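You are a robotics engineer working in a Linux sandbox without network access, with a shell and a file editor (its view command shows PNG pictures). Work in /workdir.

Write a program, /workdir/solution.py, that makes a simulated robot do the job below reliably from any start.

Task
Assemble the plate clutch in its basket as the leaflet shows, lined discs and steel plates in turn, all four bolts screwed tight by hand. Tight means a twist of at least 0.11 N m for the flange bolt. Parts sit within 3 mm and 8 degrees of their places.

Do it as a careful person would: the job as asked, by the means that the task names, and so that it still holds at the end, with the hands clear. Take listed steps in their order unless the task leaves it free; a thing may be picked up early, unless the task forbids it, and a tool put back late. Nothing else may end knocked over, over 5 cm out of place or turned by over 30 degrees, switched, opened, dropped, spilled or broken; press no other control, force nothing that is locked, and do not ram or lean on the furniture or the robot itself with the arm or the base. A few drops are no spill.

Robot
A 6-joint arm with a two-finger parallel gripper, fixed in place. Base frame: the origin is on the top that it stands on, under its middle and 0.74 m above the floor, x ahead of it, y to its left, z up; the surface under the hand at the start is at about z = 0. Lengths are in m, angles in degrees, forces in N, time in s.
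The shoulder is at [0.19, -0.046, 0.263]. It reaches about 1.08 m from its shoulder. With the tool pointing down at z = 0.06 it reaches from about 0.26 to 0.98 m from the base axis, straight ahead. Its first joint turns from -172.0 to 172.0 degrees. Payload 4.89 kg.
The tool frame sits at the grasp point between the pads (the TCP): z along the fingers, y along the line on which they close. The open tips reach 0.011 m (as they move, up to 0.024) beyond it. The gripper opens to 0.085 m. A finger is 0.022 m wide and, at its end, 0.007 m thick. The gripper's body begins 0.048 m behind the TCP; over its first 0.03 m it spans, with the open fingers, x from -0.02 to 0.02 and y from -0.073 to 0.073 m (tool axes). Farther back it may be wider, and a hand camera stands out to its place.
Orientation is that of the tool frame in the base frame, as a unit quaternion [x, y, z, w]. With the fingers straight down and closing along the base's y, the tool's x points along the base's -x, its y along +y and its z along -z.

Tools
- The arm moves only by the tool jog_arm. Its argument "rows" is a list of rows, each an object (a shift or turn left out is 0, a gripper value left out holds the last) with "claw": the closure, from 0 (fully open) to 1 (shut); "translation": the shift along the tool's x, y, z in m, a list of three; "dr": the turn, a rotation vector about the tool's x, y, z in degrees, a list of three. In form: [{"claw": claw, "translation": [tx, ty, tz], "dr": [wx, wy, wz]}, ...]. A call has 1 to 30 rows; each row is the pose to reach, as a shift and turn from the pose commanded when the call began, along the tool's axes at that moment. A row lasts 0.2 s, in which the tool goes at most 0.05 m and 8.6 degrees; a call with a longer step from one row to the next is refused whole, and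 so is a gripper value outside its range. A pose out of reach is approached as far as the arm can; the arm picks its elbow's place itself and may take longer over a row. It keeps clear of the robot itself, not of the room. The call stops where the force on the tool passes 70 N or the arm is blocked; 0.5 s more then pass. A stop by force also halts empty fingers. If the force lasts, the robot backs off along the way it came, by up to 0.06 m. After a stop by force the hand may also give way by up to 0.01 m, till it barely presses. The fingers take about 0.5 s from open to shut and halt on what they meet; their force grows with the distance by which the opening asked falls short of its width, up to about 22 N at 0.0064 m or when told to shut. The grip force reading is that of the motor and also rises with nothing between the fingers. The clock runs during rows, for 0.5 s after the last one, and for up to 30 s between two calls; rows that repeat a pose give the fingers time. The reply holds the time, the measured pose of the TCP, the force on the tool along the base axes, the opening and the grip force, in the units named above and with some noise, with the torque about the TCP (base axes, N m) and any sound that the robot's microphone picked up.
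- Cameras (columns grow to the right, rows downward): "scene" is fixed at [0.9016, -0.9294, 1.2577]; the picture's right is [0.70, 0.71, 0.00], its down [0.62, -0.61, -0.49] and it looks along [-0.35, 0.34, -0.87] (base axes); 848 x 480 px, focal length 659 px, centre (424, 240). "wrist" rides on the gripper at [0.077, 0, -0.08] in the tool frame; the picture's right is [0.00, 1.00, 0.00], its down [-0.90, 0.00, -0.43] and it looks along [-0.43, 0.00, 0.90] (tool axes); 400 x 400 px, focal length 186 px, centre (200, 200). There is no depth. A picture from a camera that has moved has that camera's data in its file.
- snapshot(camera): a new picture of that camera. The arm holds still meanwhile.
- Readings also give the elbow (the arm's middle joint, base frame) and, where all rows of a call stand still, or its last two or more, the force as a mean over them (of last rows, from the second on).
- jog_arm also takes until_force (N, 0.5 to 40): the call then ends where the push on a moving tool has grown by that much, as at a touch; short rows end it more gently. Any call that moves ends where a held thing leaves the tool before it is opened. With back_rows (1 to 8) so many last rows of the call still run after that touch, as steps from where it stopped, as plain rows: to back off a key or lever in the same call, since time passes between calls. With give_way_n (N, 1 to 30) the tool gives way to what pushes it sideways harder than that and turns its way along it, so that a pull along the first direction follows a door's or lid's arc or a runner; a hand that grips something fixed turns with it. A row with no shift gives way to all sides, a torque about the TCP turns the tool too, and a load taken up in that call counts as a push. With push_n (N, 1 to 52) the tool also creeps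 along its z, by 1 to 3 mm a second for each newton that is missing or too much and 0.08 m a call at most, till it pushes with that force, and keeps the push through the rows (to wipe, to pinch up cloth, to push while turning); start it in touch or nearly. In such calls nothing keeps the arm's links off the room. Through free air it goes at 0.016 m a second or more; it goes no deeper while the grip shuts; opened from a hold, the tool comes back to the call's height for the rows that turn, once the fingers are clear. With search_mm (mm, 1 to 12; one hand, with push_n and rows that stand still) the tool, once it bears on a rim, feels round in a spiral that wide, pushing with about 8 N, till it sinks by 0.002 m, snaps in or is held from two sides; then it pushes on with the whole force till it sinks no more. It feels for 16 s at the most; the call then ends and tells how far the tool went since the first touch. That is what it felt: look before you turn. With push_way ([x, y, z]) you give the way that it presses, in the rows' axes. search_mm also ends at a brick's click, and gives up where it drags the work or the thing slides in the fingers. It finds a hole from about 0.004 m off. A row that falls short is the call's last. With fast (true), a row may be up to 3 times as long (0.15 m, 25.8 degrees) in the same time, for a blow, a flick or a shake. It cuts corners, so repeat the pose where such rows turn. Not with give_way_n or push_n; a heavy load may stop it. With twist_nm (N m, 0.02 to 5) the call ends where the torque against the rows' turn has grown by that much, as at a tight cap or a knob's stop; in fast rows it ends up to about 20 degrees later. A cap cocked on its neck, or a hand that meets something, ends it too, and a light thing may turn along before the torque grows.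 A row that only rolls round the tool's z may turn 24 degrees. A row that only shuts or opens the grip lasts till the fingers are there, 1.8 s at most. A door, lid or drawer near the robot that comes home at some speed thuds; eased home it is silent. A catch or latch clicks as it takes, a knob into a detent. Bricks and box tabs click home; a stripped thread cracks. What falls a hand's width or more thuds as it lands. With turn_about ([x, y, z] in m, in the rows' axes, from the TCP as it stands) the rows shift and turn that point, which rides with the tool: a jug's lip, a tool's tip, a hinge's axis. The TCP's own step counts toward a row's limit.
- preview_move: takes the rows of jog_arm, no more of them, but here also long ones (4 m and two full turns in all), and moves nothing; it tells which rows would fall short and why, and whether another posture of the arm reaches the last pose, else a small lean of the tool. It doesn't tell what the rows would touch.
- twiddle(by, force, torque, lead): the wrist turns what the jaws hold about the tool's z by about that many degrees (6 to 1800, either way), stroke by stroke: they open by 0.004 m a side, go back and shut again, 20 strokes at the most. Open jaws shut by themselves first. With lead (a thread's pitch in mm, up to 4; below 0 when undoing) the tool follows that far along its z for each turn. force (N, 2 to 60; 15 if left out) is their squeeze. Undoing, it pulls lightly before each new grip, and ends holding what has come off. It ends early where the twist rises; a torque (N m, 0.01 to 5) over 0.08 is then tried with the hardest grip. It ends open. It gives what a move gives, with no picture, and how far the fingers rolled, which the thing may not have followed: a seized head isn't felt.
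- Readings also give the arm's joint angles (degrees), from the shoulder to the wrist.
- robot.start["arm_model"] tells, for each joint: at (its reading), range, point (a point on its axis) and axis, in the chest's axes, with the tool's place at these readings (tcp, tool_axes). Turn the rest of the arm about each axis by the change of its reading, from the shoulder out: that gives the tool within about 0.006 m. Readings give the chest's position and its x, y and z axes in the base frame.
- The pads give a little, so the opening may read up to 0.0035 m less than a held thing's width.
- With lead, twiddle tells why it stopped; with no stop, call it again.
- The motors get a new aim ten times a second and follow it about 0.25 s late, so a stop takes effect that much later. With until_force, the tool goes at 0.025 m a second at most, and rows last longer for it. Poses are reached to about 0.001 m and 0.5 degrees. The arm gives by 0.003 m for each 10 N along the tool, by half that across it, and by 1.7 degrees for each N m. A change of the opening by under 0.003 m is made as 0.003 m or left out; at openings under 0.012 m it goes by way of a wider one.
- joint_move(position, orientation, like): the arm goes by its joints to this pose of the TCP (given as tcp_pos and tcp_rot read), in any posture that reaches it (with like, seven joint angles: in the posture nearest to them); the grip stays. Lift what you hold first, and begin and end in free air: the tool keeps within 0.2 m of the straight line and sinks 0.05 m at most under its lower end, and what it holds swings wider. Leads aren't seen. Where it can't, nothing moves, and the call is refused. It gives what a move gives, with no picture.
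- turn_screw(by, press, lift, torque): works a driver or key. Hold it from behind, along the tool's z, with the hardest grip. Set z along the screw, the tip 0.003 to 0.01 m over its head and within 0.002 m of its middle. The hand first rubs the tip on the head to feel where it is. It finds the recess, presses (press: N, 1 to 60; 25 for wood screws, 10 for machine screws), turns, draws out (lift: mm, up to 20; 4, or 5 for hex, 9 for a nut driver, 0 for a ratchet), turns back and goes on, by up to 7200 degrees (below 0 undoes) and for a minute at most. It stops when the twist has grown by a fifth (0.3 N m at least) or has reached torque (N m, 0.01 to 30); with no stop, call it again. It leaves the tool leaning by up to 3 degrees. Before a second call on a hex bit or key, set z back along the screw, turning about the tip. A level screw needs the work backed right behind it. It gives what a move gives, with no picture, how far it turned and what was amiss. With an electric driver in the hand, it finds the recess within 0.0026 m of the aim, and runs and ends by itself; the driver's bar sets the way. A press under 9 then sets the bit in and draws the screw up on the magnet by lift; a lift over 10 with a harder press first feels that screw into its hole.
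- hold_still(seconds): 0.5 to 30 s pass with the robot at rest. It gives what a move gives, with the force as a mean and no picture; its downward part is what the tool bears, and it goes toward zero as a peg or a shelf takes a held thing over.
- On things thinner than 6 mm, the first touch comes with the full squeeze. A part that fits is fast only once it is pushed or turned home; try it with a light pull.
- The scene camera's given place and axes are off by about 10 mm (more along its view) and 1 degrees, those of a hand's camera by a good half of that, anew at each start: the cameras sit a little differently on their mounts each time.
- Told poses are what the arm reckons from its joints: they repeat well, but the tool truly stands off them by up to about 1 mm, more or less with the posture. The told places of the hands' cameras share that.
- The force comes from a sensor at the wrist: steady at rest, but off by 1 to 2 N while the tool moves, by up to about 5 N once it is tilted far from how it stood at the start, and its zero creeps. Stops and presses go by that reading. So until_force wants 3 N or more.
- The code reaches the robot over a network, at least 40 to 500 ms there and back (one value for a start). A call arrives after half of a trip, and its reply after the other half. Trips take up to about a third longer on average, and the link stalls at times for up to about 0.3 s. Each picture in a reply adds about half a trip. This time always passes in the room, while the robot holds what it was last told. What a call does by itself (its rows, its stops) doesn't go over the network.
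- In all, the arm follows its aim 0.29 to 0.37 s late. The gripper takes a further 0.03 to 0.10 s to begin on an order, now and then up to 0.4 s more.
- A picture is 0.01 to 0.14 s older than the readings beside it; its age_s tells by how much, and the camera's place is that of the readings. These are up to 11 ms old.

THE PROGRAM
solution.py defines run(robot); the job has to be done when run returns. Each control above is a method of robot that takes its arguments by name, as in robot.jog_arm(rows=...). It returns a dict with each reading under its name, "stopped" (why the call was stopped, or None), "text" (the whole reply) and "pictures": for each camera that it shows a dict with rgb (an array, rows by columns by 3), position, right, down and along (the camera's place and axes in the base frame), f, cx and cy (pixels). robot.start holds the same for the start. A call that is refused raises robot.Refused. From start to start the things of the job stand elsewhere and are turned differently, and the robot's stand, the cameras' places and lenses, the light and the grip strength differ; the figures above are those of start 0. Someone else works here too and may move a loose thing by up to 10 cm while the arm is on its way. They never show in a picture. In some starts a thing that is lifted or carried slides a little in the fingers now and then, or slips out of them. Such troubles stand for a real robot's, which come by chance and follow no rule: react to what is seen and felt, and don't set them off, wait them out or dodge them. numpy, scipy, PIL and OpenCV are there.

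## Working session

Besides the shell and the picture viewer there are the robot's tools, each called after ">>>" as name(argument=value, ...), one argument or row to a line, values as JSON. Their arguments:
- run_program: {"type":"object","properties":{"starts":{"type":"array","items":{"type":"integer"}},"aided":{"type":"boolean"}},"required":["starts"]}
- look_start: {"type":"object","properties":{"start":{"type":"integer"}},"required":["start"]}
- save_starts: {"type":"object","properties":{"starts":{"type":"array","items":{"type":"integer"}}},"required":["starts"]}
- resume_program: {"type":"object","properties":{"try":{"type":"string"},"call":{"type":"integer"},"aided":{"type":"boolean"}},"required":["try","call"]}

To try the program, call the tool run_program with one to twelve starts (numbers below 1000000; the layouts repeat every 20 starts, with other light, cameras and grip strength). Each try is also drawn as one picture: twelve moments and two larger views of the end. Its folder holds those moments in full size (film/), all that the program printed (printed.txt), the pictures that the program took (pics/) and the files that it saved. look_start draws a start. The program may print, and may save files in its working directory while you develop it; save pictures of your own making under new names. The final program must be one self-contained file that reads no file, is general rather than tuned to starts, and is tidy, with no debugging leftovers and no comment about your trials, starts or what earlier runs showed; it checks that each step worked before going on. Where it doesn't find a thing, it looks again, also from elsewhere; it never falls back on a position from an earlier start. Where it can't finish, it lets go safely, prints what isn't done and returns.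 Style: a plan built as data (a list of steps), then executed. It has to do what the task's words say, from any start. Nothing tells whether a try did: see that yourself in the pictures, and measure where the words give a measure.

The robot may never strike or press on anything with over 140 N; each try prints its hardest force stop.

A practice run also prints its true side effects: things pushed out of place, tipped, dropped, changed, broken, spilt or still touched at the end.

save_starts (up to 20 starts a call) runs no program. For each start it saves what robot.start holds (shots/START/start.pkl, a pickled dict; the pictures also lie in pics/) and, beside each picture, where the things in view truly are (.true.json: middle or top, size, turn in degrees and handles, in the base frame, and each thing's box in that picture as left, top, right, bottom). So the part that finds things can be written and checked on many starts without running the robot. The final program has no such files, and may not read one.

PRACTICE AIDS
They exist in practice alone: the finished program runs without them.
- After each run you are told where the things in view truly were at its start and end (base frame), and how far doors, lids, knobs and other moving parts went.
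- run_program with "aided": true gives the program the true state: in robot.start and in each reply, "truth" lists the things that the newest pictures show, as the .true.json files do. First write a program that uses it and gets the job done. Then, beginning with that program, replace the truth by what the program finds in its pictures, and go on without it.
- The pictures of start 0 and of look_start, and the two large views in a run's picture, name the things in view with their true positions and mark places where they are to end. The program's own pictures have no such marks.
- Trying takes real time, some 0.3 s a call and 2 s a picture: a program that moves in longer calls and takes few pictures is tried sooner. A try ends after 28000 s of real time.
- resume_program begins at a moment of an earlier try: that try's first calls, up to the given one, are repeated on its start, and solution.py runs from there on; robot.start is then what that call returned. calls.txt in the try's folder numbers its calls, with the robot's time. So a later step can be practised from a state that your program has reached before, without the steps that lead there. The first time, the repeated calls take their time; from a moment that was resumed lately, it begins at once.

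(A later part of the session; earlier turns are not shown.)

```bash
cd /workdir && cat src/c_see.py
```

```text
# ---------------------------------------------------------------- pictures

def sample(image, pixels):
    """The image's values at these pixels (an array of any shape that ends in column, row)."""
    grid = np.asarray(pixels, np.float32).reshape(-1, pixels.shape[-2], 2)
    values = cv2.remap(image, grid, None, cv2.INTER_LINEAR, borderMode=cv2.BORDER_CONSTANT)
    return values.reshape(pixels.shape[:-1] + image.shape[2:])


def disc(radius):
    return cv2.getStructuringElement(cv2.MORPH_ELLIPSE, (2 * round(radius) + 1,) * 2)


def slopes(image):
    return (cv2.Scharr(image, cv2.CV_32F, 1, 0, scale=1 / 32), cv2.Scharr(image, cv2.CV_32F, 0, 1, scale=1 / 32))


def edge_field(image, faint):
    """Per pixel: cosine and sine of twice the direction across the edge there, fading out on faint edges."""
    du, dv = slopes(image)
    uu, vv, uv = (du * du).sum(-1), (dv * dv).sum(-1), (du * dv).sum(-1)
    return np.dstack([uu - vv, 2 * uv]) / (uu + vv + faint ** 2)[..., None]


class View:
    """A picture and its camera. `mount` corrects the camera's told place and turn, `white` its colour cast."""

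    def __init__(self, picture, hand=None, mount=(0.0,) * 6, white=(1.0, 1.0, 1.0)):
        self.picture, self.hand = picture, hand
        self.rgb = np.asarray(picture['rgb'], np.float32) / np.asarray(white, np.float32)
        self.remount(mount)

    def remount(self, mount):
        told = Rot.from_matrix(np.column_stack([self.picture[key] for key in ('right', 'down', 'along')]))
        self.position = np.asarray(self.picture['position']) + told.apply(np.array(mount[:3]))
        self.axes = (told * Rot.from_rotvec(np.array(mount[3:]))).as_matrix()

    def project(self, points):
        seen = (points - self.position) @ self.axes
        centre = np.array([self.picture['cx'], self.picture['cy']]) - 0.5
        return seen[..., :2] / np.maximum(seen[..., 2:], 0.005) * self.picture['f'] + centre

    def ground(self, pixels, z):
        """The points at height z that these pixels show."""
        flat = (np.asarray(pixels, float) + 0.5 - [self.picture['cx'], self.picture['cy']]) / self.picture['f']
        rays = np.concatenate([flat, np.ones_like(flat[..., :1])], axis=-1) @ self.axes.T
        return self.position + rays * (z - self.position[Z]) / rays[..., 2:]

    def trace(self, edges, pose):
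        """The pixels of a part's edge points and the unit normals there."""
        pixels = self.project(placed(edges[:, :3], pose))
        way = self.project(placed(edges[:, :3] + 1e-4 * edges[:, 3:], pose)) - pixels
        return pixels, way[:, ::-1] * [1, -1] / (np.linalg.norm(way, axis=1, keepdims=True) + 1e-12)

    @cached_property
    def clear(self):
        """1 where the picture shows the room, 0 on the gripper and the border."""
        mask = np.pad(np.ones(np.subtract(self.rgb.shape[:2], 6), np.float32), 3)
        if self.hand is not None:
            tool, width = self.hand
            for hull in gripper_hulls(width):
                corners = np.rint(self.project(tool.apply(hull))).astype(np.int32)
                cv2.fillConvexPoly(mask, cv2.convexHull(corners), 0.0)
        return cv2.erode(mask, np.ones((3, 3), np.uint8))

    @cached_property
    def tones(self):
        """Brightness and two colour differences on a logarithmic scale, so that shade matters little."""
        red, green, blue = np.moveaxis(np.log(cv2.GaussianBlur(self.rgb, (0, 0), 0.6) + 20), -1, 0)
        return np.dstack([(red + green + blue) / 3, red - blue, green - (red + blue) / 2])

    @cached_property
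    def tone_slopes(self):
        return slopes(self.tones)

    @cached_property
    def edges(self):
        return edge_field(self.tones, 0.02)

    @cached_property
    def colours(self):
        """How surely each pixel is grey metal, blue paint, the green table, or bare (table or board)."""
        red, green, blue = np.moveaxis(cv2.GaussianBlur(self.rgb, (0, 0), 0.6), -1, 0)
        total = red + green + blue + 30
        warm, leafy = (red - blue) / total, (green - (red + blue) / 2) / total
        tint = np.hypot(np.where(warm > 0, warm, 0.6 * warm), 1.8 * leafy)
        paint = cv2.morphologyEx(np.clip((-warm - 0.04 - np.maximum(leafy, 0)) / 0.15, 0, 1), cv2.MORPH_CLOSE, disc(2))
        wood = np.minimum((warm - 0.05) / 0.05, (0.06 - abs(leafy)) / 0.02)
        table = np.clip((leafy - 0.02) / 0.03, 0, 1) * (green > red)
        return dict(blue=paint, grey=np.clip((0.115 - tint) / 0.08, 0, 1) * (1 - cv2.dilate(paint, disc(3))),
                    green=table, bare=np.clip(np.maximum(wood, table), 0, 1))

    @cached_property
    def bulk(self):
        """1 on and next to whatever is too big to be a small part."""
        size = 0.0135 * self.picture['f'] / self.position[Z]
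        filled = ((self.colours['bare'] < 0.5) & (self.colours['blue'] < 0.3)).astype(np.uint8)
        return cv2.dilate(cv2.morphologyEx(filled, cv2.MORPH_OPEN, disc(size)), disc(2))

    def shows(self, point):
        return bool(sample(self.clear, self.project(np.reshape(point[:3], (1, 3))))[0] > 0.99)

    def agreement(self, part, pose, shifts):
        """For each shift of the pose: how well each edge point is borne out, and whether it is in sight."""
        normals = self.trace(part.edges, pose)[1]
        pixels = self.project(placed(part.edges[:, :3], pose) + shifts[:, None])
        double = np.column_stack([normals[:, 0] ** 2 - normals[:, 1] ** 2, 2 * normals[:, 0] * normals[:, 1]])
        return (sample(self.edges, pixels) * double).sum(-1), sample(self.clear, pixels) > 0.99

    def match(self, part, pose, reach):
        """The edge points in sight, with the nearby strong edge of the picture, its normal and a weight."""
        pixels, normals = self.trace(part.edges, pose)
        steps = np.arange(-reach, reach + 0.01, 0.125)
        probes = pixels[:, None] + steps[:, None] * normals[:, None]
        du, dv = (sample(slope, probes) for slope in self.tone_slopes)
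        strength = np.linalg.norm(du * normals[:, None, :1] + dv * normals[:, None, 1:], axis=-1)
        strength = cv2.GaussianBlur(strength, (17, 1), 3.0)
        peaks = (strength[:, 1:-1] >= strength[:, :-2]) & (strength[:, 1:-1] > strength[:, 2:])
        best = 1 + np.argmax(peaks * strength[:, 1:-1] * np.exp(-(steps[1:-1] / reach) ** 2), axis=1)
        rows = np.arange(len(pixels))
        keep = peaks.any(axis=1) & (sample(self.clear, probes).min(axis=1) > 0.99)
        weights = strength[rows, best] / np.hypot(strength[rows, best], 0.04)
        return part.edges[keep, :3], probes[rows, best][keep], normals[keep], weights[keep]


def score(part, pose, views, shifts=np.zeros((1, 3))):
    """How well the views bear a flat part out (about 0 not at all, 1 fully), for each shift of the pose."""
    results = [view.agreement(part, pose, shifts) for view in views]
    total = sum((good * seen).sum(axis=1) for good, seen in results)
    return total / np.maximum(sum(seen.sum(axis=1) for _, seen in results), 0.5 * len(part.edges))


def misfit(marks, views, pose):
    """Weighted distances in pixels between a part's edge points and the edges that they were matched with."""
    return np.concatenate([((view.project(placed(points, pose)) - pixels) * normals).sum(axis=1) * weights
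                           for view, (points, pixels, normals, weights) in zip(views, marks)])


def fit(part, pose, views, free, reaches=(3.0, 2.0, 1.5)):
    """Refines the entries `free` of the pose until the part's edges lie on those in the views."""
    pose, free = np.array(pose, float), list(free)
    units = np.array([0.001, 0.001, 0.001, 1.0, 1.0, 1.0])[free]
    for reach in reaches:
        marks = [view.match(part, pose, reach) for view in views]

        def moved(change):
            result = pose.copy()
            result[free] += change * units
            return result

        pose = moved(least_squares(lambda change: np.append(misfit(marks, views, moved(change)), 0.1 * change),
                                   np.zeros(len(free)), loss='cauchy', f_scale=reach / 4, ftol=1e-4, max_nfev=12).x)
    return pose


def scan(part, pose, views, span, step, yaws=(0.0,), heights=(0.0,)):
    """The best pose on a grid round the given one, and its score."""
    ticks = np.arange(-span, span + step / 2, step)
    shifts = box(ticks, ticks, heights)
    best = (-np.inf, pose)
    for yaw in yaws:
        turned = pose + [0, 0, 0, yaw, 0, 0]
        scores = score(part, turned, views, shifts)
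        if scores.max() > best[0]:
            best = (scores.max(), turned + [*shifts[scores.argmax()], 0, 0, 0])
    return best[1], float(best[0])


def plainer(part, level, tilted, views):
    """The level pose, unless the tilted one explains the views clearly better."""
    return tilted if score(part, tilted, views) > score(part, level, views) + 0.04 else level


class Patch:
    """The pixels of one view round a small part, to be compared with its silhouette."""

    def __init__(self, view, point, colour, hidden):
        self.view = view
        self.scale = view.picture['f'] / ((point[:3] - view.position) @ view.axes[:, 2])
        spread = view.project(point[:3] + box(*[(-0.021, 0.021)] * 3))
        (left, top), (right, bottom) = np.clip([spread.min(axis=0), spread.max(axis=0)], 0, 399).astype(int)
        stride = max(1, round(0.0011 * self.scale))
        rows, columns = (grid.ravel() for grid in np.mgrid[top:bottom + 1:stride, left:right + 1:stride])
        self.pixels = np.column_stack([columns, rows]).astype(np.float32)
        self.colour = view.colours[colour][rows, columns]
        self.known = (view.clear * (1 - hidden))[rows, columns]
        self.tone, self.bare = view.tones[rows, columns, 0], view.colours['bare'][rows, columns]

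    def shade(self):
        """How much lighter the coloured pixels are than the bare ones, on a logarithmic scale."""
        inner, outer = self.colour * self.known > 0.7, self.bare * self.known > 0.7
        return np.median(self.tone[inner]) - np.median(self.tone[outer]) if inner.any() and outer.any() else 0.0

    def outside(self, part, pose, floor):
        """How many pixels each pixel lies outside the silhouette of what stands over the floor."""
        rims = placed(part.rims, pose)
        rims[..., Z] = np.maximum(rims[..., Z], floor)
        corners = self.view.project(rims).astype(np.float32)
        angles = np.radians(bearing(corners[-1, -1] - corners[0, 15]) + np.arange(0, 360, 22.5))
        ways = np.array([np.cos(angles), np.sin(angles)], np.float32)
        along = ways.T @ self.pixels.T
        return np.min([(along - limit[:, None]).max(axis=0) for limit in (corners @ ways).max(axis=1)], axis=0)

    def misfit(self, part, pose, floor):
        drawn = 0.5 - 0.5 * np.tanh(self.outside(part, pose, floor) / 1.2)
        return (drawn - self.colour) * self.known

    def in_sight(self, part, pose, floor):
        """The share of the silhouette that nothing hides."""
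        inside = self.outside(part, pose, floor) < 0
        return float(self.known @ inside / (inside.sum() + 1))

    def overlap(self, part, pose, floor):
        """What the silhouette and the colour near it have in common, and what they cover together."""
        outside = self.outside(part, pose, floor)
        drawn, near = 0.5 - 0.5 * np.tanh(outside / 1.2), outside < 0.004 * self.scale
        return np.array([np.minimum(drawn, self.colour) @ self.known,
                         np.maximum(drawn, self.colour * near) @ self.known + 0.25 * drawn @ (1 - self.known)])


def likeness(part, pose, patches, floor):
    """How well the patches bear a small part out (0 not at all, about 0.9 fully)."""
    common, together = sum(patch.overlap(part, pose, floor) for patch in patches)
    return float(common / (together + 5.0))


def fit_silhouette(part, pose, patches, floor, free):
    """Refines the entries `free` of a small part's pose. Returns the pose and what is left unexplained."""
    free, units = list(free), np.array([0.001, 0.001, 0.001, 4.0, 4.0, 4.0])
    stiffness = np.array([0.05, 0.05, 1.5, 0.05, 1.5, 0.05])

    def moved(change):
        result = np.array(pose, float)
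        result[free] += change * units[free]
        return result

    def residual(change):
        return np.concatenate([patch.misfit(part, moved(change), floor) for patch in patches] + [change * stiffness[free]])

    def slope(change):
        here = residual(change)
        return np.column_stack([(residual(change + 0.2 * way) - here) / 0.2 for way in np.eye(len(free))])

    result = least_squares(residual, np.zeros(len(free)), slope, ftol=2e-3, max_nfev=10, x_scale=3.0)
    return moved(result.x), float(result.cost)


def calibrate(views, basket):
    """The hand camera's mount and the basket's pose, from views of the empty basket from several sides."""
    marks = []
    for view in views:
        pose = scan(BASKET, basket, [view], 0.021, 0.0015, heights=np.arange(-0.015, 0.016, 0.003))[0]
        pose = scan(BASKET, pose, [view], 0.002, 0.0005, np.arange(-6, 6.1, 1.0), (-0.0015, 0, 0.0015))[0]
        marks.append(view.match(BASKET, fit(BASKET, pose, [view], (X, Y, Z, YAW)), 1.5))

    def apply(change):
        for view in views:
            view.remount(0.001 * change[3:] * [1, 1, 1, 5, 5, 5])
        return basket + [0.001 * change[0], 0.001 * change[1], 0, change[2], 0, 0]

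    change = np.zeros(9)
    for spread in (2.0, 0.5, 0.3):
        change = least_squares(lambda c: np.append(misfit(marks, views, apply(c)), 0.05 * c), change,
                               loss='cauchy', f_scale=spread, ftol=1e-5).x
        pose = apply(change)
        marks = [view.match(BASKET, pose, 1.5) for view in views]
    return 0.001 * change[3:] * [1, 1, 1, 5, 5, 5], pose


def find_board(view):
    """The basket's rough pose, its yaw being the board's, and a score: a red plate on a wooden oblong on green."""
    step = 0.008
    xs, ys = np.arange(-0.8, 1.6, step), np.arange(-1.6, 1.6, step)
    pixels = view.project(box(xs, ys, (BOARD_TOP,)).reshape(len(xs), len(ys), 3))
    red, green, blue = np.moveaxis(sample(cv2.GaussianBlur(view.rgb, (0, 0), 1.0), pixels), -1, 0)
    scale = sample(view.clear, pixels) / (red + green + 10)
    wood = np.clip((red - green) * scale / 0.1, -1, 1)
    paint = np.clip(((red - 2 * green + blue) * scale - 0.08) / 0.1, 0, 1)
    ticks = np.arange(-70, 71) * step
    grid = box(ticks, ticks, (0,)).reshape(len(ticks), -1, 3)
    radius = np.linalg.norm(grid, axis=-1)
    rim, middle = (radius > 0.06) & (radius < 0.09), radius < 0.035
    plate = cv2.filter2D(paint, -1, rim / rim.sum() - middle / middle.sum())
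    best = (-np.inf, None)
    for yaw in np.arange(0.0, 360.0, 2.0):
        outside = beside(grid @ Rot.from_euler('z', yaw, degrees=True).as_matrix(), [BOARD])[..., 0]
        inner, border = (outside < 0) & (outside > -0.03), (outside > 0) & (outside < 0.03)
        scores = np.sqrt(np.maximum(cv2.filter2D(wood, -1, inner / inner.sum() - border / border.sum()), 0)
                         * np.maximum(plate, 0))
        i, j = np.unravel_index(scores.argmax(), scores.shape)
        if scores[i, j] > best[0]:
            best = (float(scores[i, j]), np.array([xs[i], ys[j], 0.0, wrap(yaw), 0.0, 0.0]))
    return best[1], best[0]
```

```bash
cd /workdir && cat src/d_arm.py src/e_bench.py
```

```text
# ---------------------------------------------------------------- the arm

OPEN = 0.085
CRUISE = 0.165              # the TCP's height for crossing the bench
CAMERA_OFFSET = 0.077
ROW_SHIFT, ROW_TURN, ROW_ROLL = 0.045, 8.2, 23.9
WRIST_LIMIT = 165.0
COLUMN = np.array([0.06, 0.0, 0.0])     # on the axis of the first joint


class Trouble(Exception):
    """Something did not go as planned; the step may be tried again."""


class Slip(Trouble):
    """The part has left the fingers."""


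def claw(width):
    return float(np.clip(1 - width / OPEN, 0, 1))


class Arm:
    """Moves the tool through frames given in the base frame, and keeps the latest reading."""

    def __init__(self, robot):
        self.robot, self.reading = robot, robot.start
        self.aim = self.tool

    @property
    def tool(self):
        return Frame(np.array(self.reading['tcp_pos'], float), Rot.from_quat(self.reading['tcp_rot']))

    @property
    def width(self):
        return float(self.reading['width'])

    @property
    def wrist(self):
        return float(self.reading['joint angles'][-1])

    def row(self, frame, width=None):
        change = self.aim.inv() * frame
        row = dict(translation=change.place.tolist(), dr=change.axes.as_rotvec(degrees=True).tolist())
        return row if width is None else dict(row, claw=claw(width))

    def jog(self, rows, **options):
        """Runs the rows and keeps track of the commanded pose. Returns why they were stopped, if they were."""
        start = self.aim
        end = start * Frame(np.array(rows[-1].get('translation', [0.0] * 3)),
                            Rot.from_rotvec(rows[-1].get('dr', [0.0] * 3), degrees=True))
        self.reading = self.robot.jog_arm(rows=rows, **options)
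        stopped, way = self.reading['stopped'], end.place - start.place
        if stopped and "row's line" in self.reading['text']:
            self.aim = start.toward(end, (self.tool.place - start.place) @ way / max(way @ way, 1e-12))
        elif stopped or 'push_n' in options:
            self.aim = self.tool
        elif 'out of reach' in self.reading['text']:
            self.aim = self.tool
            raise Trouble('the arm fell short of a pose')
        else:
            self.aim = end
        if stopped and 'left the tool' in stopped:
            raise Slip('the part slipped out of the fingers')
        return stopped

    def move(self, *stops, width=None, step=ROW_SHIFT, settle=0):
        """Goes through free air by these frames. Once it has settled for some rows, it reckons from where it stands."""
        path = [self.aim]
        for stop in stops:
            last = path[-1]
            count = int(np.ceil(max(np.linalg.norm(stop.place - last.place) / step, last.angle_to(stop) / ROW_TURN) - 0.02))
            if count and len(path) > 1 and unit(last.place - path[-2].place) @ unit(stop.place - last.place) < 0.7:
                path.append(last)
            path += [last.toward(stop, (k + 1) / count) for k in range(count)]
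        path = (path[1:] or [stops[-1]]) + [stops[-1]] * settle
        while path:
            count = next((k for k, frame in enumerate(path) if k == 30 or self.aim.angle_to(frame) > 170), len(path))
            stopped = self.jog([self.row(frame, width) for frame in path[:count]])
            if stopped:
                raise Trouble(f'the arm was stopped ({stopped})')
            path = path[count:]
        if settle:
            self.aim = self.tool

    def may_reach(self, target):
        """A quick guess at `reaches`: the wrist keeps off the arm's column and within its range."""
        least = np.interp(target.place[Z], (0.06, 0.12, 0.15, 0.19), (0.283, 0.258, 0.232, 0.215))
        return apart(target.apply([0, 0, -0.24]), COLUMN) > least and self.way_round(target) is not None

    def way_round(self, target):
        """The turn about the vertical that leads to the target within the wrist's range, or None."""
        def shoulder(place):
            arm = place - COLUMN
            return bearing(arm) - np.degrees(np.arcsin(min(1.0, 0.133 / np.hypot(*arm[:2]))))

        def wrist_place(frame):
            return frame.apply([0, 0, -0.24])

        wrist = self.wrist + wrap(shoulder(wrist_place(target)) - shoulder(wrist_place(self.aim)))
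        end = wrap(wrist - (target.side - self.aim.side))
        return wrist - end if abs(end) <= WRIST_LIMIT + 5 else None

    def route(self, target, height=CRUISE):
        """The stops on the way to the target: up, across with the fingers pointing down, and down again."""
        turn = self.way_round(target)
        if turn is None:
            raise Trouble('the wrist cannot turn that far')
        start, end = (frame.at_height(max(frame.place[Z], height)) for frame in (self.aim, target))
        shares = np.linspace(0, 1, 2 + int(abs(turn) / 60))
        across = [Frame.tool(start.toward(end, share).place, start.side + share * turn) for share in shares]
        return [start] + across[start.tilt < 30:len(across) - (end.tilt < 30)] + [end, target]

    def travel(self, target, width=None, height=CRUISE):
        """Crosses the bench to the target, changing the opening only once it is up."""
        first, *rest = self.route(target, height)
        if width is not None and self.aim.place[Z] < height - 0.03:
            self.move(first)
        self.move(first, *rest, width=width, settle=2)

    def reaches(self, target):
        rows = [self.row(frame) for frame in self.route(target)]
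        for last, row in zip(rows, rows[1:]):
            turn = np.array(row['dr'])
            row['dr'] = min(turn, turn - 360 * unit(turn), key=lambda same: np.linalg.norm(same - last['dr'])).tolist()
        return 'fall short' not in self.robot.preview_move(rows=rows)['text']

    def lower(self, target, step, force):
        """Goes straight down to the target in steps of this length. Returns whether it met something on the way."""
        above = target.at_height(self.aim.place[Z])
        if apart(above.place, self.aim.place) > 0.0006 or above.angle_to(self.aim) > 1.0:
            self.move(above)
        while self.aim.place[Z] > target.place[Z] + 0.0003:
            start = target.at_height(self.aim.place[Z])
            count = int(np.ceil((start.place[Z] - target.place[Z]) / step))
            rows = [self.row(start.toward(target, (k + 1) / count)) for k in range(min(count, 30))]
            if self.jog(rows, until_force=force):
                return True
            if count <= 30:
                break
        return False

    def rise(self, height=CRUISE):
        """Goes straight up, slowly at first."""
        self.move(self.aim.at_height(max(height, self.aim.place[Z])), step=0.025)

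    def grip(self, *widths):
        for width in widths:
            self.jog([dict(claw=claw(width))] * 2)

    def spread(self, width):
        """Moves the fingers to this opening while their tips stay at one height."""
        widths = np.linspace(min(self.width, OPEN), width, 4)[[1, 2, 3, 3]]
        self.jog([self.row(self.aim.shifted((fingertip(step) - fingertip(min(self.width, OPEN))) * UP), step)
                  for step in widths])

    def let_go(self, width):
        """Lets go by moving the fingers to this opening. Their tips come no lower."""
        if width < self.width:
            with suppress(Slip):
                self.spread(width)
        if abs(self.width - width) > 0.003:
            self.grip(width)

    def press(self, force, **options):
        """Presses straight down with this force."""
        self.jog([dict(translation=[0, 0, 0])] * 5, push_n=force, push_way=self.aim.axes.inv().apply(-UP).tolist(),
                 **options)


class Eyes:
    """The hand camera."""

    def __init__(self, arm):
        self.arm, self.mount, self.white = arm, np.zeros(6), np.ones(3)

    def snap(self):
        picture = self.arm.robot.snapshot(camera='wrist')['pictures']['wrist']
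        return View(picture, (self.arm.tool, self.arm.width), self.mount, self.white)

    def look(self, frame, width=None):
        """A picture from this frame of the tool, which has to be clear of everything on the bench."""
        self.arm.travel(frame, width, min(CRUISE, max(frame.place[Z], 0.14)))
        return self.snap()

    def look_down(self, point, height, side=0.0, width=None):
        """A picture with the camera as nearly over the point as the arm can get, and the TCP at this height."""
        out = (point[:3] - CAMERA_OFFSET * heading(side) - COLUMN) * [1, 1, 0]
        place = COLUMN + unit(out) * max(np.linalg.norm(out), 0.265) + height * UP
        return self.look(Frame.tool(place, side), width)

    def find_basket(self):
        """Finds the board from afar, then calibrates the camera's mount and colours on the empty basket."""
        arm = self.arm
        arm.move(arm.aim.at_height(max(arm.aim.place[Z], 0.36)), width=OPEN)
        basket, sureness = find_board(View(arm.robot.start['pictures']['scene']))
        for angle in (0, -45, 45, -90, 90):
            if sureness > 0.25:
                break
            wrist = self.look(Frame.tool(0.45 * heading(angle) + 0.42 * UP, angle + 90.0))
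            scene = View(arm.robot.snapshot(camera='scene')['pictures']['scene'])
            basket, sureness = max(find_board(wrist), find_board(scene), key=lambda found: found[1])
        else:
            raise Trouble('the board with the basket is not to be seen')
        ahead = basket[YAW]
        arm.move(*arm.route(Frame.tool(placed([0.03, 0, 0.33], basket), ahead + 180.0), 0.33))
        views = [self.look(Frame.tool(placed([0.03, 0, 0.21], basket), ahead + 180.0))]
        basket = scan(BASKET, basket, views, 0.06, 0.002, heights=np.arange(-0.012, 0.013, 0.006))[0] * [1, 1, 0, 1, 1, 1]
        for side, back, height in ((180, 0.0, 0.115), (90, 0.0, 0.115), (0, 0.0, 0.115), (0, 0.04, 0.14)):
            frame = Frame.tool(basket[:3] - back * heading(ahead + side) + height * UP, ahead + side)
            arm.move(*arm.route(frame, 0.115), settle=1)
            views.append(self.snap())
        self.mount, basket = calibrate(views, basket)
        if score(BASKET, basket, views)[0] < 0.5:
            raise Trouble('the basket does not look as it should')
        floor = placed(np.vstack([arc(radius, 0.045)[:, :3] for radius in (0.022, 0.028, 0.033)]), basket)
        grey = np.median(np.vstack([sample(view.rgb, view.project(floor)) for view in views[1:]]), axis=0)
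        self.white = grey / grey.mean()
        return basket


# ---------------------------------------------------------------- what lies where

MAP = np.arange(-0.6, 0.6, 0.003)       # the grid round the basket that the bench is mapped on


@dataclass(eq=False)
class Thing:
    """A loose part, where it was last seen and how surely."""
    part: object
    pose: np.ndarray
    sureness: float = 1.0

    @property
    def axis(self):
        return axes_of(self.pose).apply(UP)

    @property
    def upright(self):
        return self.axis[Z] > 0.9

    def solids(self):
        part, (x, y, z) = self.part, self.pose[:3]
        if isinstance(part, Turned):
            return [solid(*placed([0, 0, along], self.pose)[:2], 0, 0, z + along * self.axis[Z]
                          + radius * np.hypot(*self.axis[:2]), rounding=radius * (1 if self.upright else 0.9))
                    for *ends, radius in part.steps for along in np.linspace(*ends, 3)]
        if part.bore < 0.02:
            return [solid(x, y, 0, 0, z + top + radius * np.hypot(*self.axis[:2]), rounding=radius)
                    for radius, top in part.profile or ((part.radius, part.height / 2),)]
        middle, half = (part.radius + part.bore) / 2, (part.radius - part.bore) / 2
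        return [solid(*placed(middle * heading(angle) + part.height / 2 * UP, self.pose)[:2], half, 0.012,
                      placed(middle * heading(angle), self.pose)[Z] + part.height / 2, self.pose[YAW] + angle)
                for angle in range(0, 360, 20)]

    def paint(self, mask, view):
        """Fills the pixels that it covers in this view."""
        def fill(image, points, value):
            corners = np.rint(view.project(placed(points, self.pose))).clip(-3000, 3000).astype(np.int32)
            cv2.fillConvexPoly(image, cv2.convexHull(corners), value)

        own = np.zeros_like(mask)
        if isinstance(self.part, Turned):
            for rims in self.part.rims:
                fill(own, rims, 1)
        else:
            low = -self.part.height / 2
            fill(own, np.vstack([self.part.edges, arc(self.part.radius, low)])[:, :3], 1)
            if self.part.bore:
                fill(own, arc(self.part.bore - 0.001, 0.0)[:, :3], 0)
        mask |= cv2.dilate(own, disc(2))


def nearest(views, point, count=3):
    """The views that show the point best."""
    return sorted(views, key=lambda view: (not view.shows(point), np.linalg.norm(view.position - point[:3])
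                                           + apart(view.position, point)))[:count]


def freedoms(pose):
    """What is left open about a small part's pose: one that stands has only its place."""
    return (X, Y, Z, YAW, PITCH) if 20 < pose[PITCH] < 160 else (X, Y)


class Bench:
    """The board with its fittings, the loose parts on and round it, and whatever stands behind it."""

    def __init__(self, basket):
        self.basket, self.things, self.top, self.walls = basket, [], None, None
        self.ledges, self.fittings = self.on_board(LEDGES), self.on_board(FITTINGS)

    def on_board(self, solids):
        solids = np.array(solids)
        solids[:, :3] = placed(solids[:, :3], self.basket)
        solids[:, YAW] += self.basket[YAW]
        return solids

    def fix(self, thing):
        """Notes a part that is home as one more thing to keep clear of."""
        self.fittings = np.vstack([self.fittings, thing.solids()])

    def floor(self, point):
        """The height of the surface that a thing at this point rests on."""
        return float(np.max(self.ledges[:, Z] * (beside(point[:3], self.ledges) < 0)))

    def in_basket(self, point):
        return apart(point, self.basket) < 0.06

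    def solids(self, floor=0.0, without=None):
        """Everything that stands higher than the floor."""
        solids = np.vstack([self.ledges[:1], self.fittings, self.walls]
                           + [thing.solids() for thing in self.things if thing is not without])
        return solids[solids[:, Z] > floor + 0.0005]

    def map_table(self, views):
        """Maps the open top, and what stands behind the board as steps that rise from where the top ends."""
        points = placed(box(MAP, MAP, (0.0,)), self.basket).reshape(len(MAP), len(MAP), 3)
        green = np.max([sample(view.colours['green'] * view.clear, view.project(points)) for view in views], axis=0)
        top = (green > 0.5) | (beside(points, self.ledges[:1])[..., 0] < 0.003)
        top = cv2.morphologyEx(top.astype(np.uint8), cv2.MORPH_OPEN, disc(1))
        top = cv2.morphologyEx(top, cv2.MORPH_CLOSE, disc(9))
        self.top = cv2.erode(top, disc(1))
        behind = np.flatnonzero(MAP < 0)[::-1]
        ends = MAP[behind[top[behind].argmin(axis=0)]]
        self.walls = self.on_board([solid(x - 0.012 * k - 0.05, y, 0.05, 0.01, 0.008 + 0.02 * k)
                                    for x, y in zip(ends[::6], MAP[::6]) if abs(y) < 0.44 for k in range(8)])

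    def on_top(self, points):
        """Whether these points lie over the open top, outside the basket."""
        local = Frame.of(self.basket).inv().apply(points[..., :3])
        cells = np.rint((local[..., :2] - MAP[0]) / (MAP[1] - MAP[0])).clip(0, len(MAP) - 1).astype(int)
        return (self.top[cells[..., X], cells[..., Y]] > 0) & (np.hypot(local[..., X], local[..., Y]) > 0.065)

    def refresh(self, views, middle=None, radius=np.inf):
        """Replaces what is known within the radius of the middle by what these views show there."""
        middle = self.basket if middle is None else middle

        def within(points):
            return (np.linalg.norm(points[..., :2] - middle[:2], axis=-1) < radius) & self.on_top(points)

        self.things = [thing for thing in self.things if apart(thing.pose, middle) > radius or self.in_basket(thing.pose)]
        self.find_flat(views, within)
        self.find_small(views, within)

    def find_flat(self, views, within):
        """Looks for patterns that are the same at any turn, then tries the flat parts that show them."""
        grid = placed(box(MAP, MAP, (0.0,)), self.basket)
        grid = grid[within(grid)]
        for edges, parts in ((around(37, line((0.05, 0, 0), (0.056, 0, 0), 1)), (DISC,)),
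                             (arc(0.06, 0.0)[::2], (PLATE, COVER, CENTRE)), (arc(0.019, 0.0)[::2], (WASHER,))):
            pattern = Flat('pattern', edges, 360.0, 0.0, 0.0, 0.0)
            for z in (0.0235, 0.015):
                total, count = np.zeros(len(grid)), np.zeros(len(grid))
                for view in views:
                    near = np.flatnonzero(np.linalg.norm(grid[:, :2] - view.position[:2], axis=1) < 0.7 * view.position[Z])
                    if len(near):
                        under = np.array([*view.position[:2], 0, 0, 0, 0])
                        good, seen = view.agreement(pattern, under, grid[near] - under[:3] + z * UP)
                        total[near] += (good * seen).sum(axis=1)
                        count[near] += seen.sum(axis=1)
                peaks, misses = total / np.maximum(count, 0.8 * len(edges)), 0
                while misses < 3:
                    for thing in self.things:
                        if isinstance(thing.part, Flat):
                            peaks[np.linalg.norm(grid[:, :2] - thing.pose[:2], axis=1) < thing.part.radius + 0.01] = 0
                    if peaks.max(initial=0) < 0.25:
                        break
                    point = grid[peaks.argmax()] + z * UP
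                    thing = max((self.try_flat(part, point, views) for part in parts), key=lambda found: found.sureness)
                    if thing.sureness > 0.48:
                        self.things.append(thing)
                    else:
                        misses += 1
                    peaks[np.linalg.norm(grid[:, :2] - point[:2], axis=1) < 0.012] = 0

    def try_flat(self, part, point, views):
        """The best fit of a flat part whose outer edge is centred near this point."""
        views = nearest(views, point, 2)
        pose = np.array([*point[:2], point[Z] - (CENTRE.edges[0, Z] if part is CENTRE else 0.0), self.basket[YAW], 0, 0])
        pose = scan(part, pose, views, 0.006 if part is DISC else 0.004, 0.002,
                    part.turns(part.period / 2, 3.0 if part in (DISC, PLATE) else 5.0), (-0.003, 0.0, 0.003))[0]
        level = self.rested(part, fit(part, pose, views, (X, Y, Z) + part.turning, (3.0, 1.5)), views)
        pose = plainer(part, level, fit(part, pose, views, (X, Y, Z, PITCH, ROLL) + part.turning, (4.0, 3.0, 1.5)), views)
        return Thing(part, pose, float(score(part, pose, views)[0]))

    @staticmethod
    def rested(part, pose, views):
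        """The pose of a level flat part, set exactly on the surface that it seems to lie on."""
        heights = part.height / 2 + np.array([0.0, BOARD_TOP, RIDGE[Z] if part is WASHER else STAND_TOP])
        height = heights[np.argmin(abs(heights - pose[Z]))]
        if abs(height - pose[Z]) > 0.004:
            return pose
        return fit(part, [pose[X], pose[Y], height, pose[YAW], 0, 0], views, (X, Y) + part.turning, (2.0, 1.5))

    def hidden(self, view, colour, without=None):
        """1 where the view cannot tell whether a small part of this colour is there."""
        mask = view.bulk.copy()
        for thing in self.things:
            if isinstance(thing.part, Flat):
                thing.paint(mask, view)
        if colour == 'blue':
            mask[cv2.dilate(view.colours['blue'], disc(1)) > 0.3] = 0
        for thing in self.things + [Thing(WHOLE_CLUTCH, self.basket)]:
            if isinstance(thing.part, Turned) and thing is not without:
                thing.paint(mask, view)
        return mask

    def find_small(self, views, within):
        """Explains the grey and blue blobs one by one, those seen from straight above first."""
        for colour, parts in (('blue', (SPRING,)), ('grey', (BOLT, PUSH_PIECE))):
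            hidden, tried = {view: self.hidden(view, colour) for view in views}, []
            while True:
                blobs = [(view, pixel, point) for view in views for pixel, point in self.blobs(view, colour, hidden[view])
                         if within(point) and all(apart(point, other) > 0.012 for other in tried)
                         and apart(point, view.position) < 0.8 * view.position[Z]]
                if not blobs:
                    break
                view, pixel, point = min(blobs, key=lambda blob: apart(blob[2], blob[0].position) / blob[0].position[Z])
                tried.append(point)
                thing = self.try_small(parts, view, pixel, [Patch(other, point, colour, hidden[other])
                                                            for other in nearest(views, point)])
                if thing.sureness > 0.5 and self.on_top(thing.pose):
                    self.things.append(thing)
                    for other in views:
                        thing.paint(hidden[other], other)

    @staticmethod
    def blobs(view, colour, hidden):
        """The pixels and rough places of the patches of this colour that are as big as a small part."""
        mask = ((view.colours[colour] * view.clear > 0.6) & (hidden == 0)).astype(np.uint8)
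        _, _, boxes, middles = cv2.connectedComponentsWithStats(cv2.morphologyEx(mask, cv2.MORPH_OPEN, disc(1)))
        points = view.ground(middles, 0.022)
        depths = (points - view.position) @ view.axes[:, 2]
        areas = boxes[:, cv2.CC_STAT_AREA] * (depths / view.picture['f']) ** 2
        keep = (areas > 7e-5) & (areas < 1.5e-3) & (depths > 0)
        return zip(middles[keep], points[keep])

    def confirm(self, thing, view):
        """The pose of a thing, refined in a view from close by; None if it is not there any more."""
        part, pose = thing.part, thing.pose
        if isinstance(part, Flat):
            pose = scan(part, pose, [view], 0.002, 0.001, part.turns(4, 1))[0]
            pose = fit(part, pose, [view], (X, Y) + part.turning, (2.0, 1.5))
            return pose if score(part, pose, [view])[0] > 0.45 else None
        patch, floor = Patch(view, pose, part.colour, self.hidden(view, part.colour, thing)), self.floor(pose)
        if patch.in_sight(part, pose, floor) < 0.5:
            return pose
        pose = fit_silhouette(part, pose, [patch], floor, (X, Y) if thing.upright else (X, Y, YAW))[0]
        return pose if likeness(part, pose, [patch], floor) > 0.55 and apart(pose, thing.pose) < 0.003 else None

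    def try_small(self, parts, view, pixel, patches):
        """The small part and pose that explain the blob at this pixel best."""
        shade = np.clip(np.mean([patch.shade() for patch in patches]) + 0.03, -0.3, 0.3)
        top = self.floor(view.ground(pixel, 0.022))
        floors = {top, min(top, BOARD_TOP), self.floor(view.ground(pixel, 0.008))}
        guesses = []
        for part in parts:
            for pitch, floor in product(part.pitches, floors):
                yaws = range(0, 360, 20) if 0 < pitch < 180 else (0,)
                guesses.append((part, floor, [np.array([0, 0, floor + part.drop(pitch), yaw, pitch, 0]) for yaw in yaws]))
            for socket in placed(np.reshape(SOCKETS.get(part, []), (-1, 3)), self.basket):
                if apart(socket, view.ground(pixel, socket[Z] + 0.008)) < 0.008:
                    guesses.append((part, self.floor(socket), [np.array([0, 0, socket[Z], 0, 0, 0])]))
        rough = []
        for part, floor, poses in guesses:
            for pose in poses:
                centroid = placed([0, 0, part.centroid], pose)
                pose[:2] = (view.ground(pixel, centroid[Z]) - centroid)[:2]
            costs = [sum((patch.misfit(part, pose, floor) ** 2).sum() for patch in patches) for pose in poses]
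            rough.append((min(costs) * np.exp(-1.5 * shade * part.shade), part, floor, poses[np.argmin(costs)]))
        fine = [(*fit_silhouette(part, pose, patches, floor, freedoms(pose)), part, floor)
                for _, part, floor, pose in sorted(rough, key=lambda guess: guess[0])[:4]]
        pose, _, part, floor = min(fine, key=lambda guess: guess[1] * np.exp(-1.5 * shade * guess[2].shade))
        return Thing(part, pose, likeness(part, pose, patches, floor))
```

```bash
cd /workdir && cat src/f_grasp.py src/h_plan.py
```

```text
# ---------------------------------------------------------------- ways to take a part

@dataclass(frozen=True)
class Hold:
    """The openings of the fingers in taking a part."""
    before: float
    stages: tuple           # asked in turn, so that the fingers close gently
    held: tuple             # the least and the most that is then read
    after: float            # lets it go
    spread: float = None    # asked last, with the fingertips kept at one height

    @property
    def width(self):
        return min(OPEN, round(sum(self.held) / 2, 4))


@dataclass(frozen=True, eq=False)
class Option:
    """A frame of the tool that would do, and how awkward it is."""
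    frame: Frame
    awkward: float
    hold: Hold = None
    pose: np.ndarray = None     # where the part is then


# The rings are taken from inside by opening the fingers, whose reading then hardly tells whether they hold one.
HOLDS = {WASHER: Hold(0.05, (0.03,), (0.034, 0.041), 0.048),
         CENTRE: Hold(0.038, (0.03, 0.0), (0.024, 0.031), 0.036),
         DISC: Hold(0.066, (0.085,), (0.083, 0.09), 0.074),
         PLATE: Hold(0.06, (0.066,), (0.075, 0.083), 0.064, 0.078),
         COVER: Hold(0.036, (0.024, 0.0), (0.019, 0.025), 0.032),
         PUSH_PIECE: Hold(0.02, (0.012, 0.008, 0.0), (0.008, 0.0115), 0.018),
         SPRING: Hold(0.026, (0.018, 0.0), (0.0135, 0.018), 0.023),
         BOLT: Hold(0.023, (0.014, 0.0), (0.0118, 0.016), 0.021)}
TCP_OVER_MIDDLE = {WASHER: 0.0195, CENTRE: 0.012, DISC: 0.0063, PLATE: 0.0128, COVER: 0.03,
                   PUSH_PIECE: 0.0235, SPRING: 0.0234, BOLT: 0.029}
PADS_BEGIN = {PUSH_PIECE: -0.0005, SPRING: -0.003, BOLT: 0.0045}    # along the axis of one that lies
SIDES = np.arange(0.0, 360.0, 15.0)
SKIM = 0.001                # the fingertips keep this far over the floor


def tips_at(point, side, lean, width):
    """The tool frame that has the middle of its fingertips at the point."""
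    frame = Frame.tool(point, side, lean)
    return frame.shifted(-frame.axes.apply([0, 0, fingertip(width)]))


def skimming(frame, width, floor):
    """The frame moved along the fingers till their lowest corner just clears the floor."""
    lowest = frame.apply(box((-0.011, 0.011), (0.0,), (fingertip(width),)))[:, Z].min()
    way = frame.axes.apply(UP)
    return frame.shifted(way * (floor + SKIM - lowest) / way[Z])


def fitting_grasps(thing, floor):
    """The grasps from which a part can go straight to its place."""
    part, pose, hold = thing.part, thing.pose, HOLDS[thing.part]
    if isinstance(part, Flat):
        for side in SIDES[::6] if part is CENTRE else SIDES:
            frame = Frame.of(pose) * Frame.tool(TCP_OVER_MIDDLE[part] * UP, side)
            if part is WASHER:
                frame = max(frame, skimming(frame, hold.width, floor - 0.0006), key=lambda tool: tool.place[Z])
            yield Option(frame, 0.0, hold)
    elif thing.upright:
        for side, lean, shift in product(SIDES, (0, 15, -15, 25, -25), (0, 0.005, -0.005)):
            height = TCP_OVER_MIDDLE[part] - fingertip(hold.width) + 0.007 * np.sin(np.radians(abs(lean)))
            yield Option(tips_at(pose[:3] + height * UP + shift * heading(side), side, lean, hold.width),
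                         abs(lean) / 15 + abs(shift) / 0.005, hold)
    elif thing.axis[Z] > -0.9:
        for end, twist, lean in product((1, -1) if part is SPRING else (1,), (0, 8, -8), (15, 8, 0)):
            axis = end * thing.axis
            slope = -np.degrees(np.arcsin(axis[Z]))
            begin = pose[:3] + axis * (PADS_BEGIN[part] + 0.006 * np.sin(np.radians(abs(slope - lean))))
            frame = Frame.tool(begin, bearing(axis) + twist, lean)
            yield Option(skimming(frame.shifted(frame.axes.apply([0.011, 0, 0])), hold.width, floor),
                         abs(twist) / 8 + abs(lean - np.clip(slope + 8, 0, 15)) / 7, hold)


def shifting_grasps(thing, floor):
    """The grasps that only serve to lay a part down at a better spot."""
    part, pose = thing.part, thing.pose
    if part in (DISC, PLATE):
        hold = Hold(0.034, (0.02, 0.0), (0.011, 0.021), 0.03)
        for angle, turn, lean in product(SIDES, (90, -90), (0, 20, -20, 27, -27)):
            tips = placed((part.bore + 0.06) / 2 * heading(angle) - 0.006 * UP, pose)
            frame = tips_at(tips, pose[YAW] + angle + turn, lean, hold.width)
            yield Option(max(frame, skimming(frame, hold.width, floor - 0.0005), key=lambda tool: tool.place[Z]),
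                         abs(lean) / 15, hold)
    elif isinstance(part, Turned) and not thing.upright:
        for turn, lean, shift in product(SIDES, (0, 15, -15, 25, -25), (0, 0.006, -0.006)):
            side = pose[YAW] + turn
            across = (placed(part.rims, pose) - pose[:3]) @ heading(side + 90.0)
            size = round(float(np.ptp(across)), 3)
            hold = Hold(size + 0.006, (size, 0.0), (0.005, size + 0.003), size + 0.007)
            frame = Frame.tool(pose[:3] + shift * heading(side) + (across.max() + across.min()) / 2 * heading(side + 90.0),
                               side, lean)
            yield Option(skimming(frame, hold.width, floor),
                         abs(lean) / 15 + abs(shift) / 0.006 + abs(wrap(turn, 90.0)) / 15, hold)


def clearance(frame, widths, solids, floor):
    """How near the hand comes to the solids, up to 0.01 m; below 0 if it meets them or the floor."""
    points = frame.apply(np.vstack([hand_points(width) for width in widths]))
    if points[:, Z].min() < floor + 0.0002:
        return -1.0
    solids = solids[(beside(frame.place, solids) < 0.35) & (solids[:, Z] > points[:, Z].min() - 0.01)]
    rooms = [0.01]
    for layer in np.array_split(points[np.argsort(points[:, Z])], 8):
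        middle = layer.mean(axis=0)
        near = ((solids[:, Z] > layer[0, Z] - 0.01)
                & (beside(middle, solids) < np.linalg.norm(layer - middle, axis=1).max() + 0.01))
        if near.any():
            rooms.append(gaps(layer, solids[near]).min())
    return float(min(rooms))


def in_hand(part, pose, tool):
    """A part's frame in the tool's, once the fingers have drawn what they grip to their middle."""
    frame = tool.inv() * Frame.of(pose)
    if isinstance(part, Flat):
        return frame if abs(frame.place[Y]) > 0.01 else frame.shifted([0, -frame.place[Y], 0])
    x, _, z = frame.axes.apply(UP)
    x, z = (-x, -z) if part is SPRING and x < z else (x, z)
    return Frame(frame.place * [1, 0, 1], Rot.from_euler('y', np.arctan2(x, z)))


# ---------------------------------------------------------------- the plan

@dataclass(frozen=True)
class Step:
    name: str
    action: object
    check: object
    part: object = None
    height: float = 0.0     # of the part's middle when it is home
    loose: int = 1          # how many parts of its kind are loose before the step


PLAN = [
    Step('find the basket', Job.find_bench, Job.bench_is_known),
    Step('centre washer', Job.fit_flat, Job.flat_is_home, WASHER, 0.047),
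    Step('splined centre', Job.fit_flat, Job.flat_is_home, CENTRE, 0.068),
    *[Step(f'{part.name} {1 + k // 2}', Job.fit_flat, Job.flat_is_home, part, 0.0535 + 0.0023 * k, (8 - k) // 2)
      for k, part in enumerate([DISC, PLATE] * 3 + [DISC])],
    Step('push piece', Job.fit_push_piece, Job.push_piece_is_home, PUSH_PIECE, 0.073),
    Step('spring cover', Job.fit_flat, Job.flat_is_home, COVER, 0.073),
    *[Step(f'spring {1 + k}', Job.fit_spring, Job.spring_is_home, SPRING, 0.076, 4 - k) for k in range(4)],
    *[Step(f'flange bolt {1 + k}', Job.fit_bolt, Job.bolt_is_tight, BOLT, 0.088, 4 - k) for k in range(4)],
]
ATTEMPTS = 6


def perform(job, step, troubles):
    """Tries a step until its check is passed. Returns whether it was."""
    def attempt(action, *arguments):
        try:
            return action(job, *arguments)
        except troubles as trouble:
            print(f'{step.name}: {trouble}')
            with suppress(*troubles):
                job.recover(trouble)

    for _ in range(ATTEMPTS):
        attempt(step.action, step)
        if job.held is None and attempt(step.check, step):
            return True
    return False


def run(robot):
    job, troubles = Job(robot), (Trouble, robot.Refused)
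    left = list(PLAN)
    while left and perform(job, left[0], troubles):
        left.pop(0)
    try:
        job.stand_clear()
    except troubles as trouble:
        print(f'standing clear: {trouble}')
    print('Not done: ' + ', '.join(step.name for step in left) if left else 'The clutch is assembled.')
```

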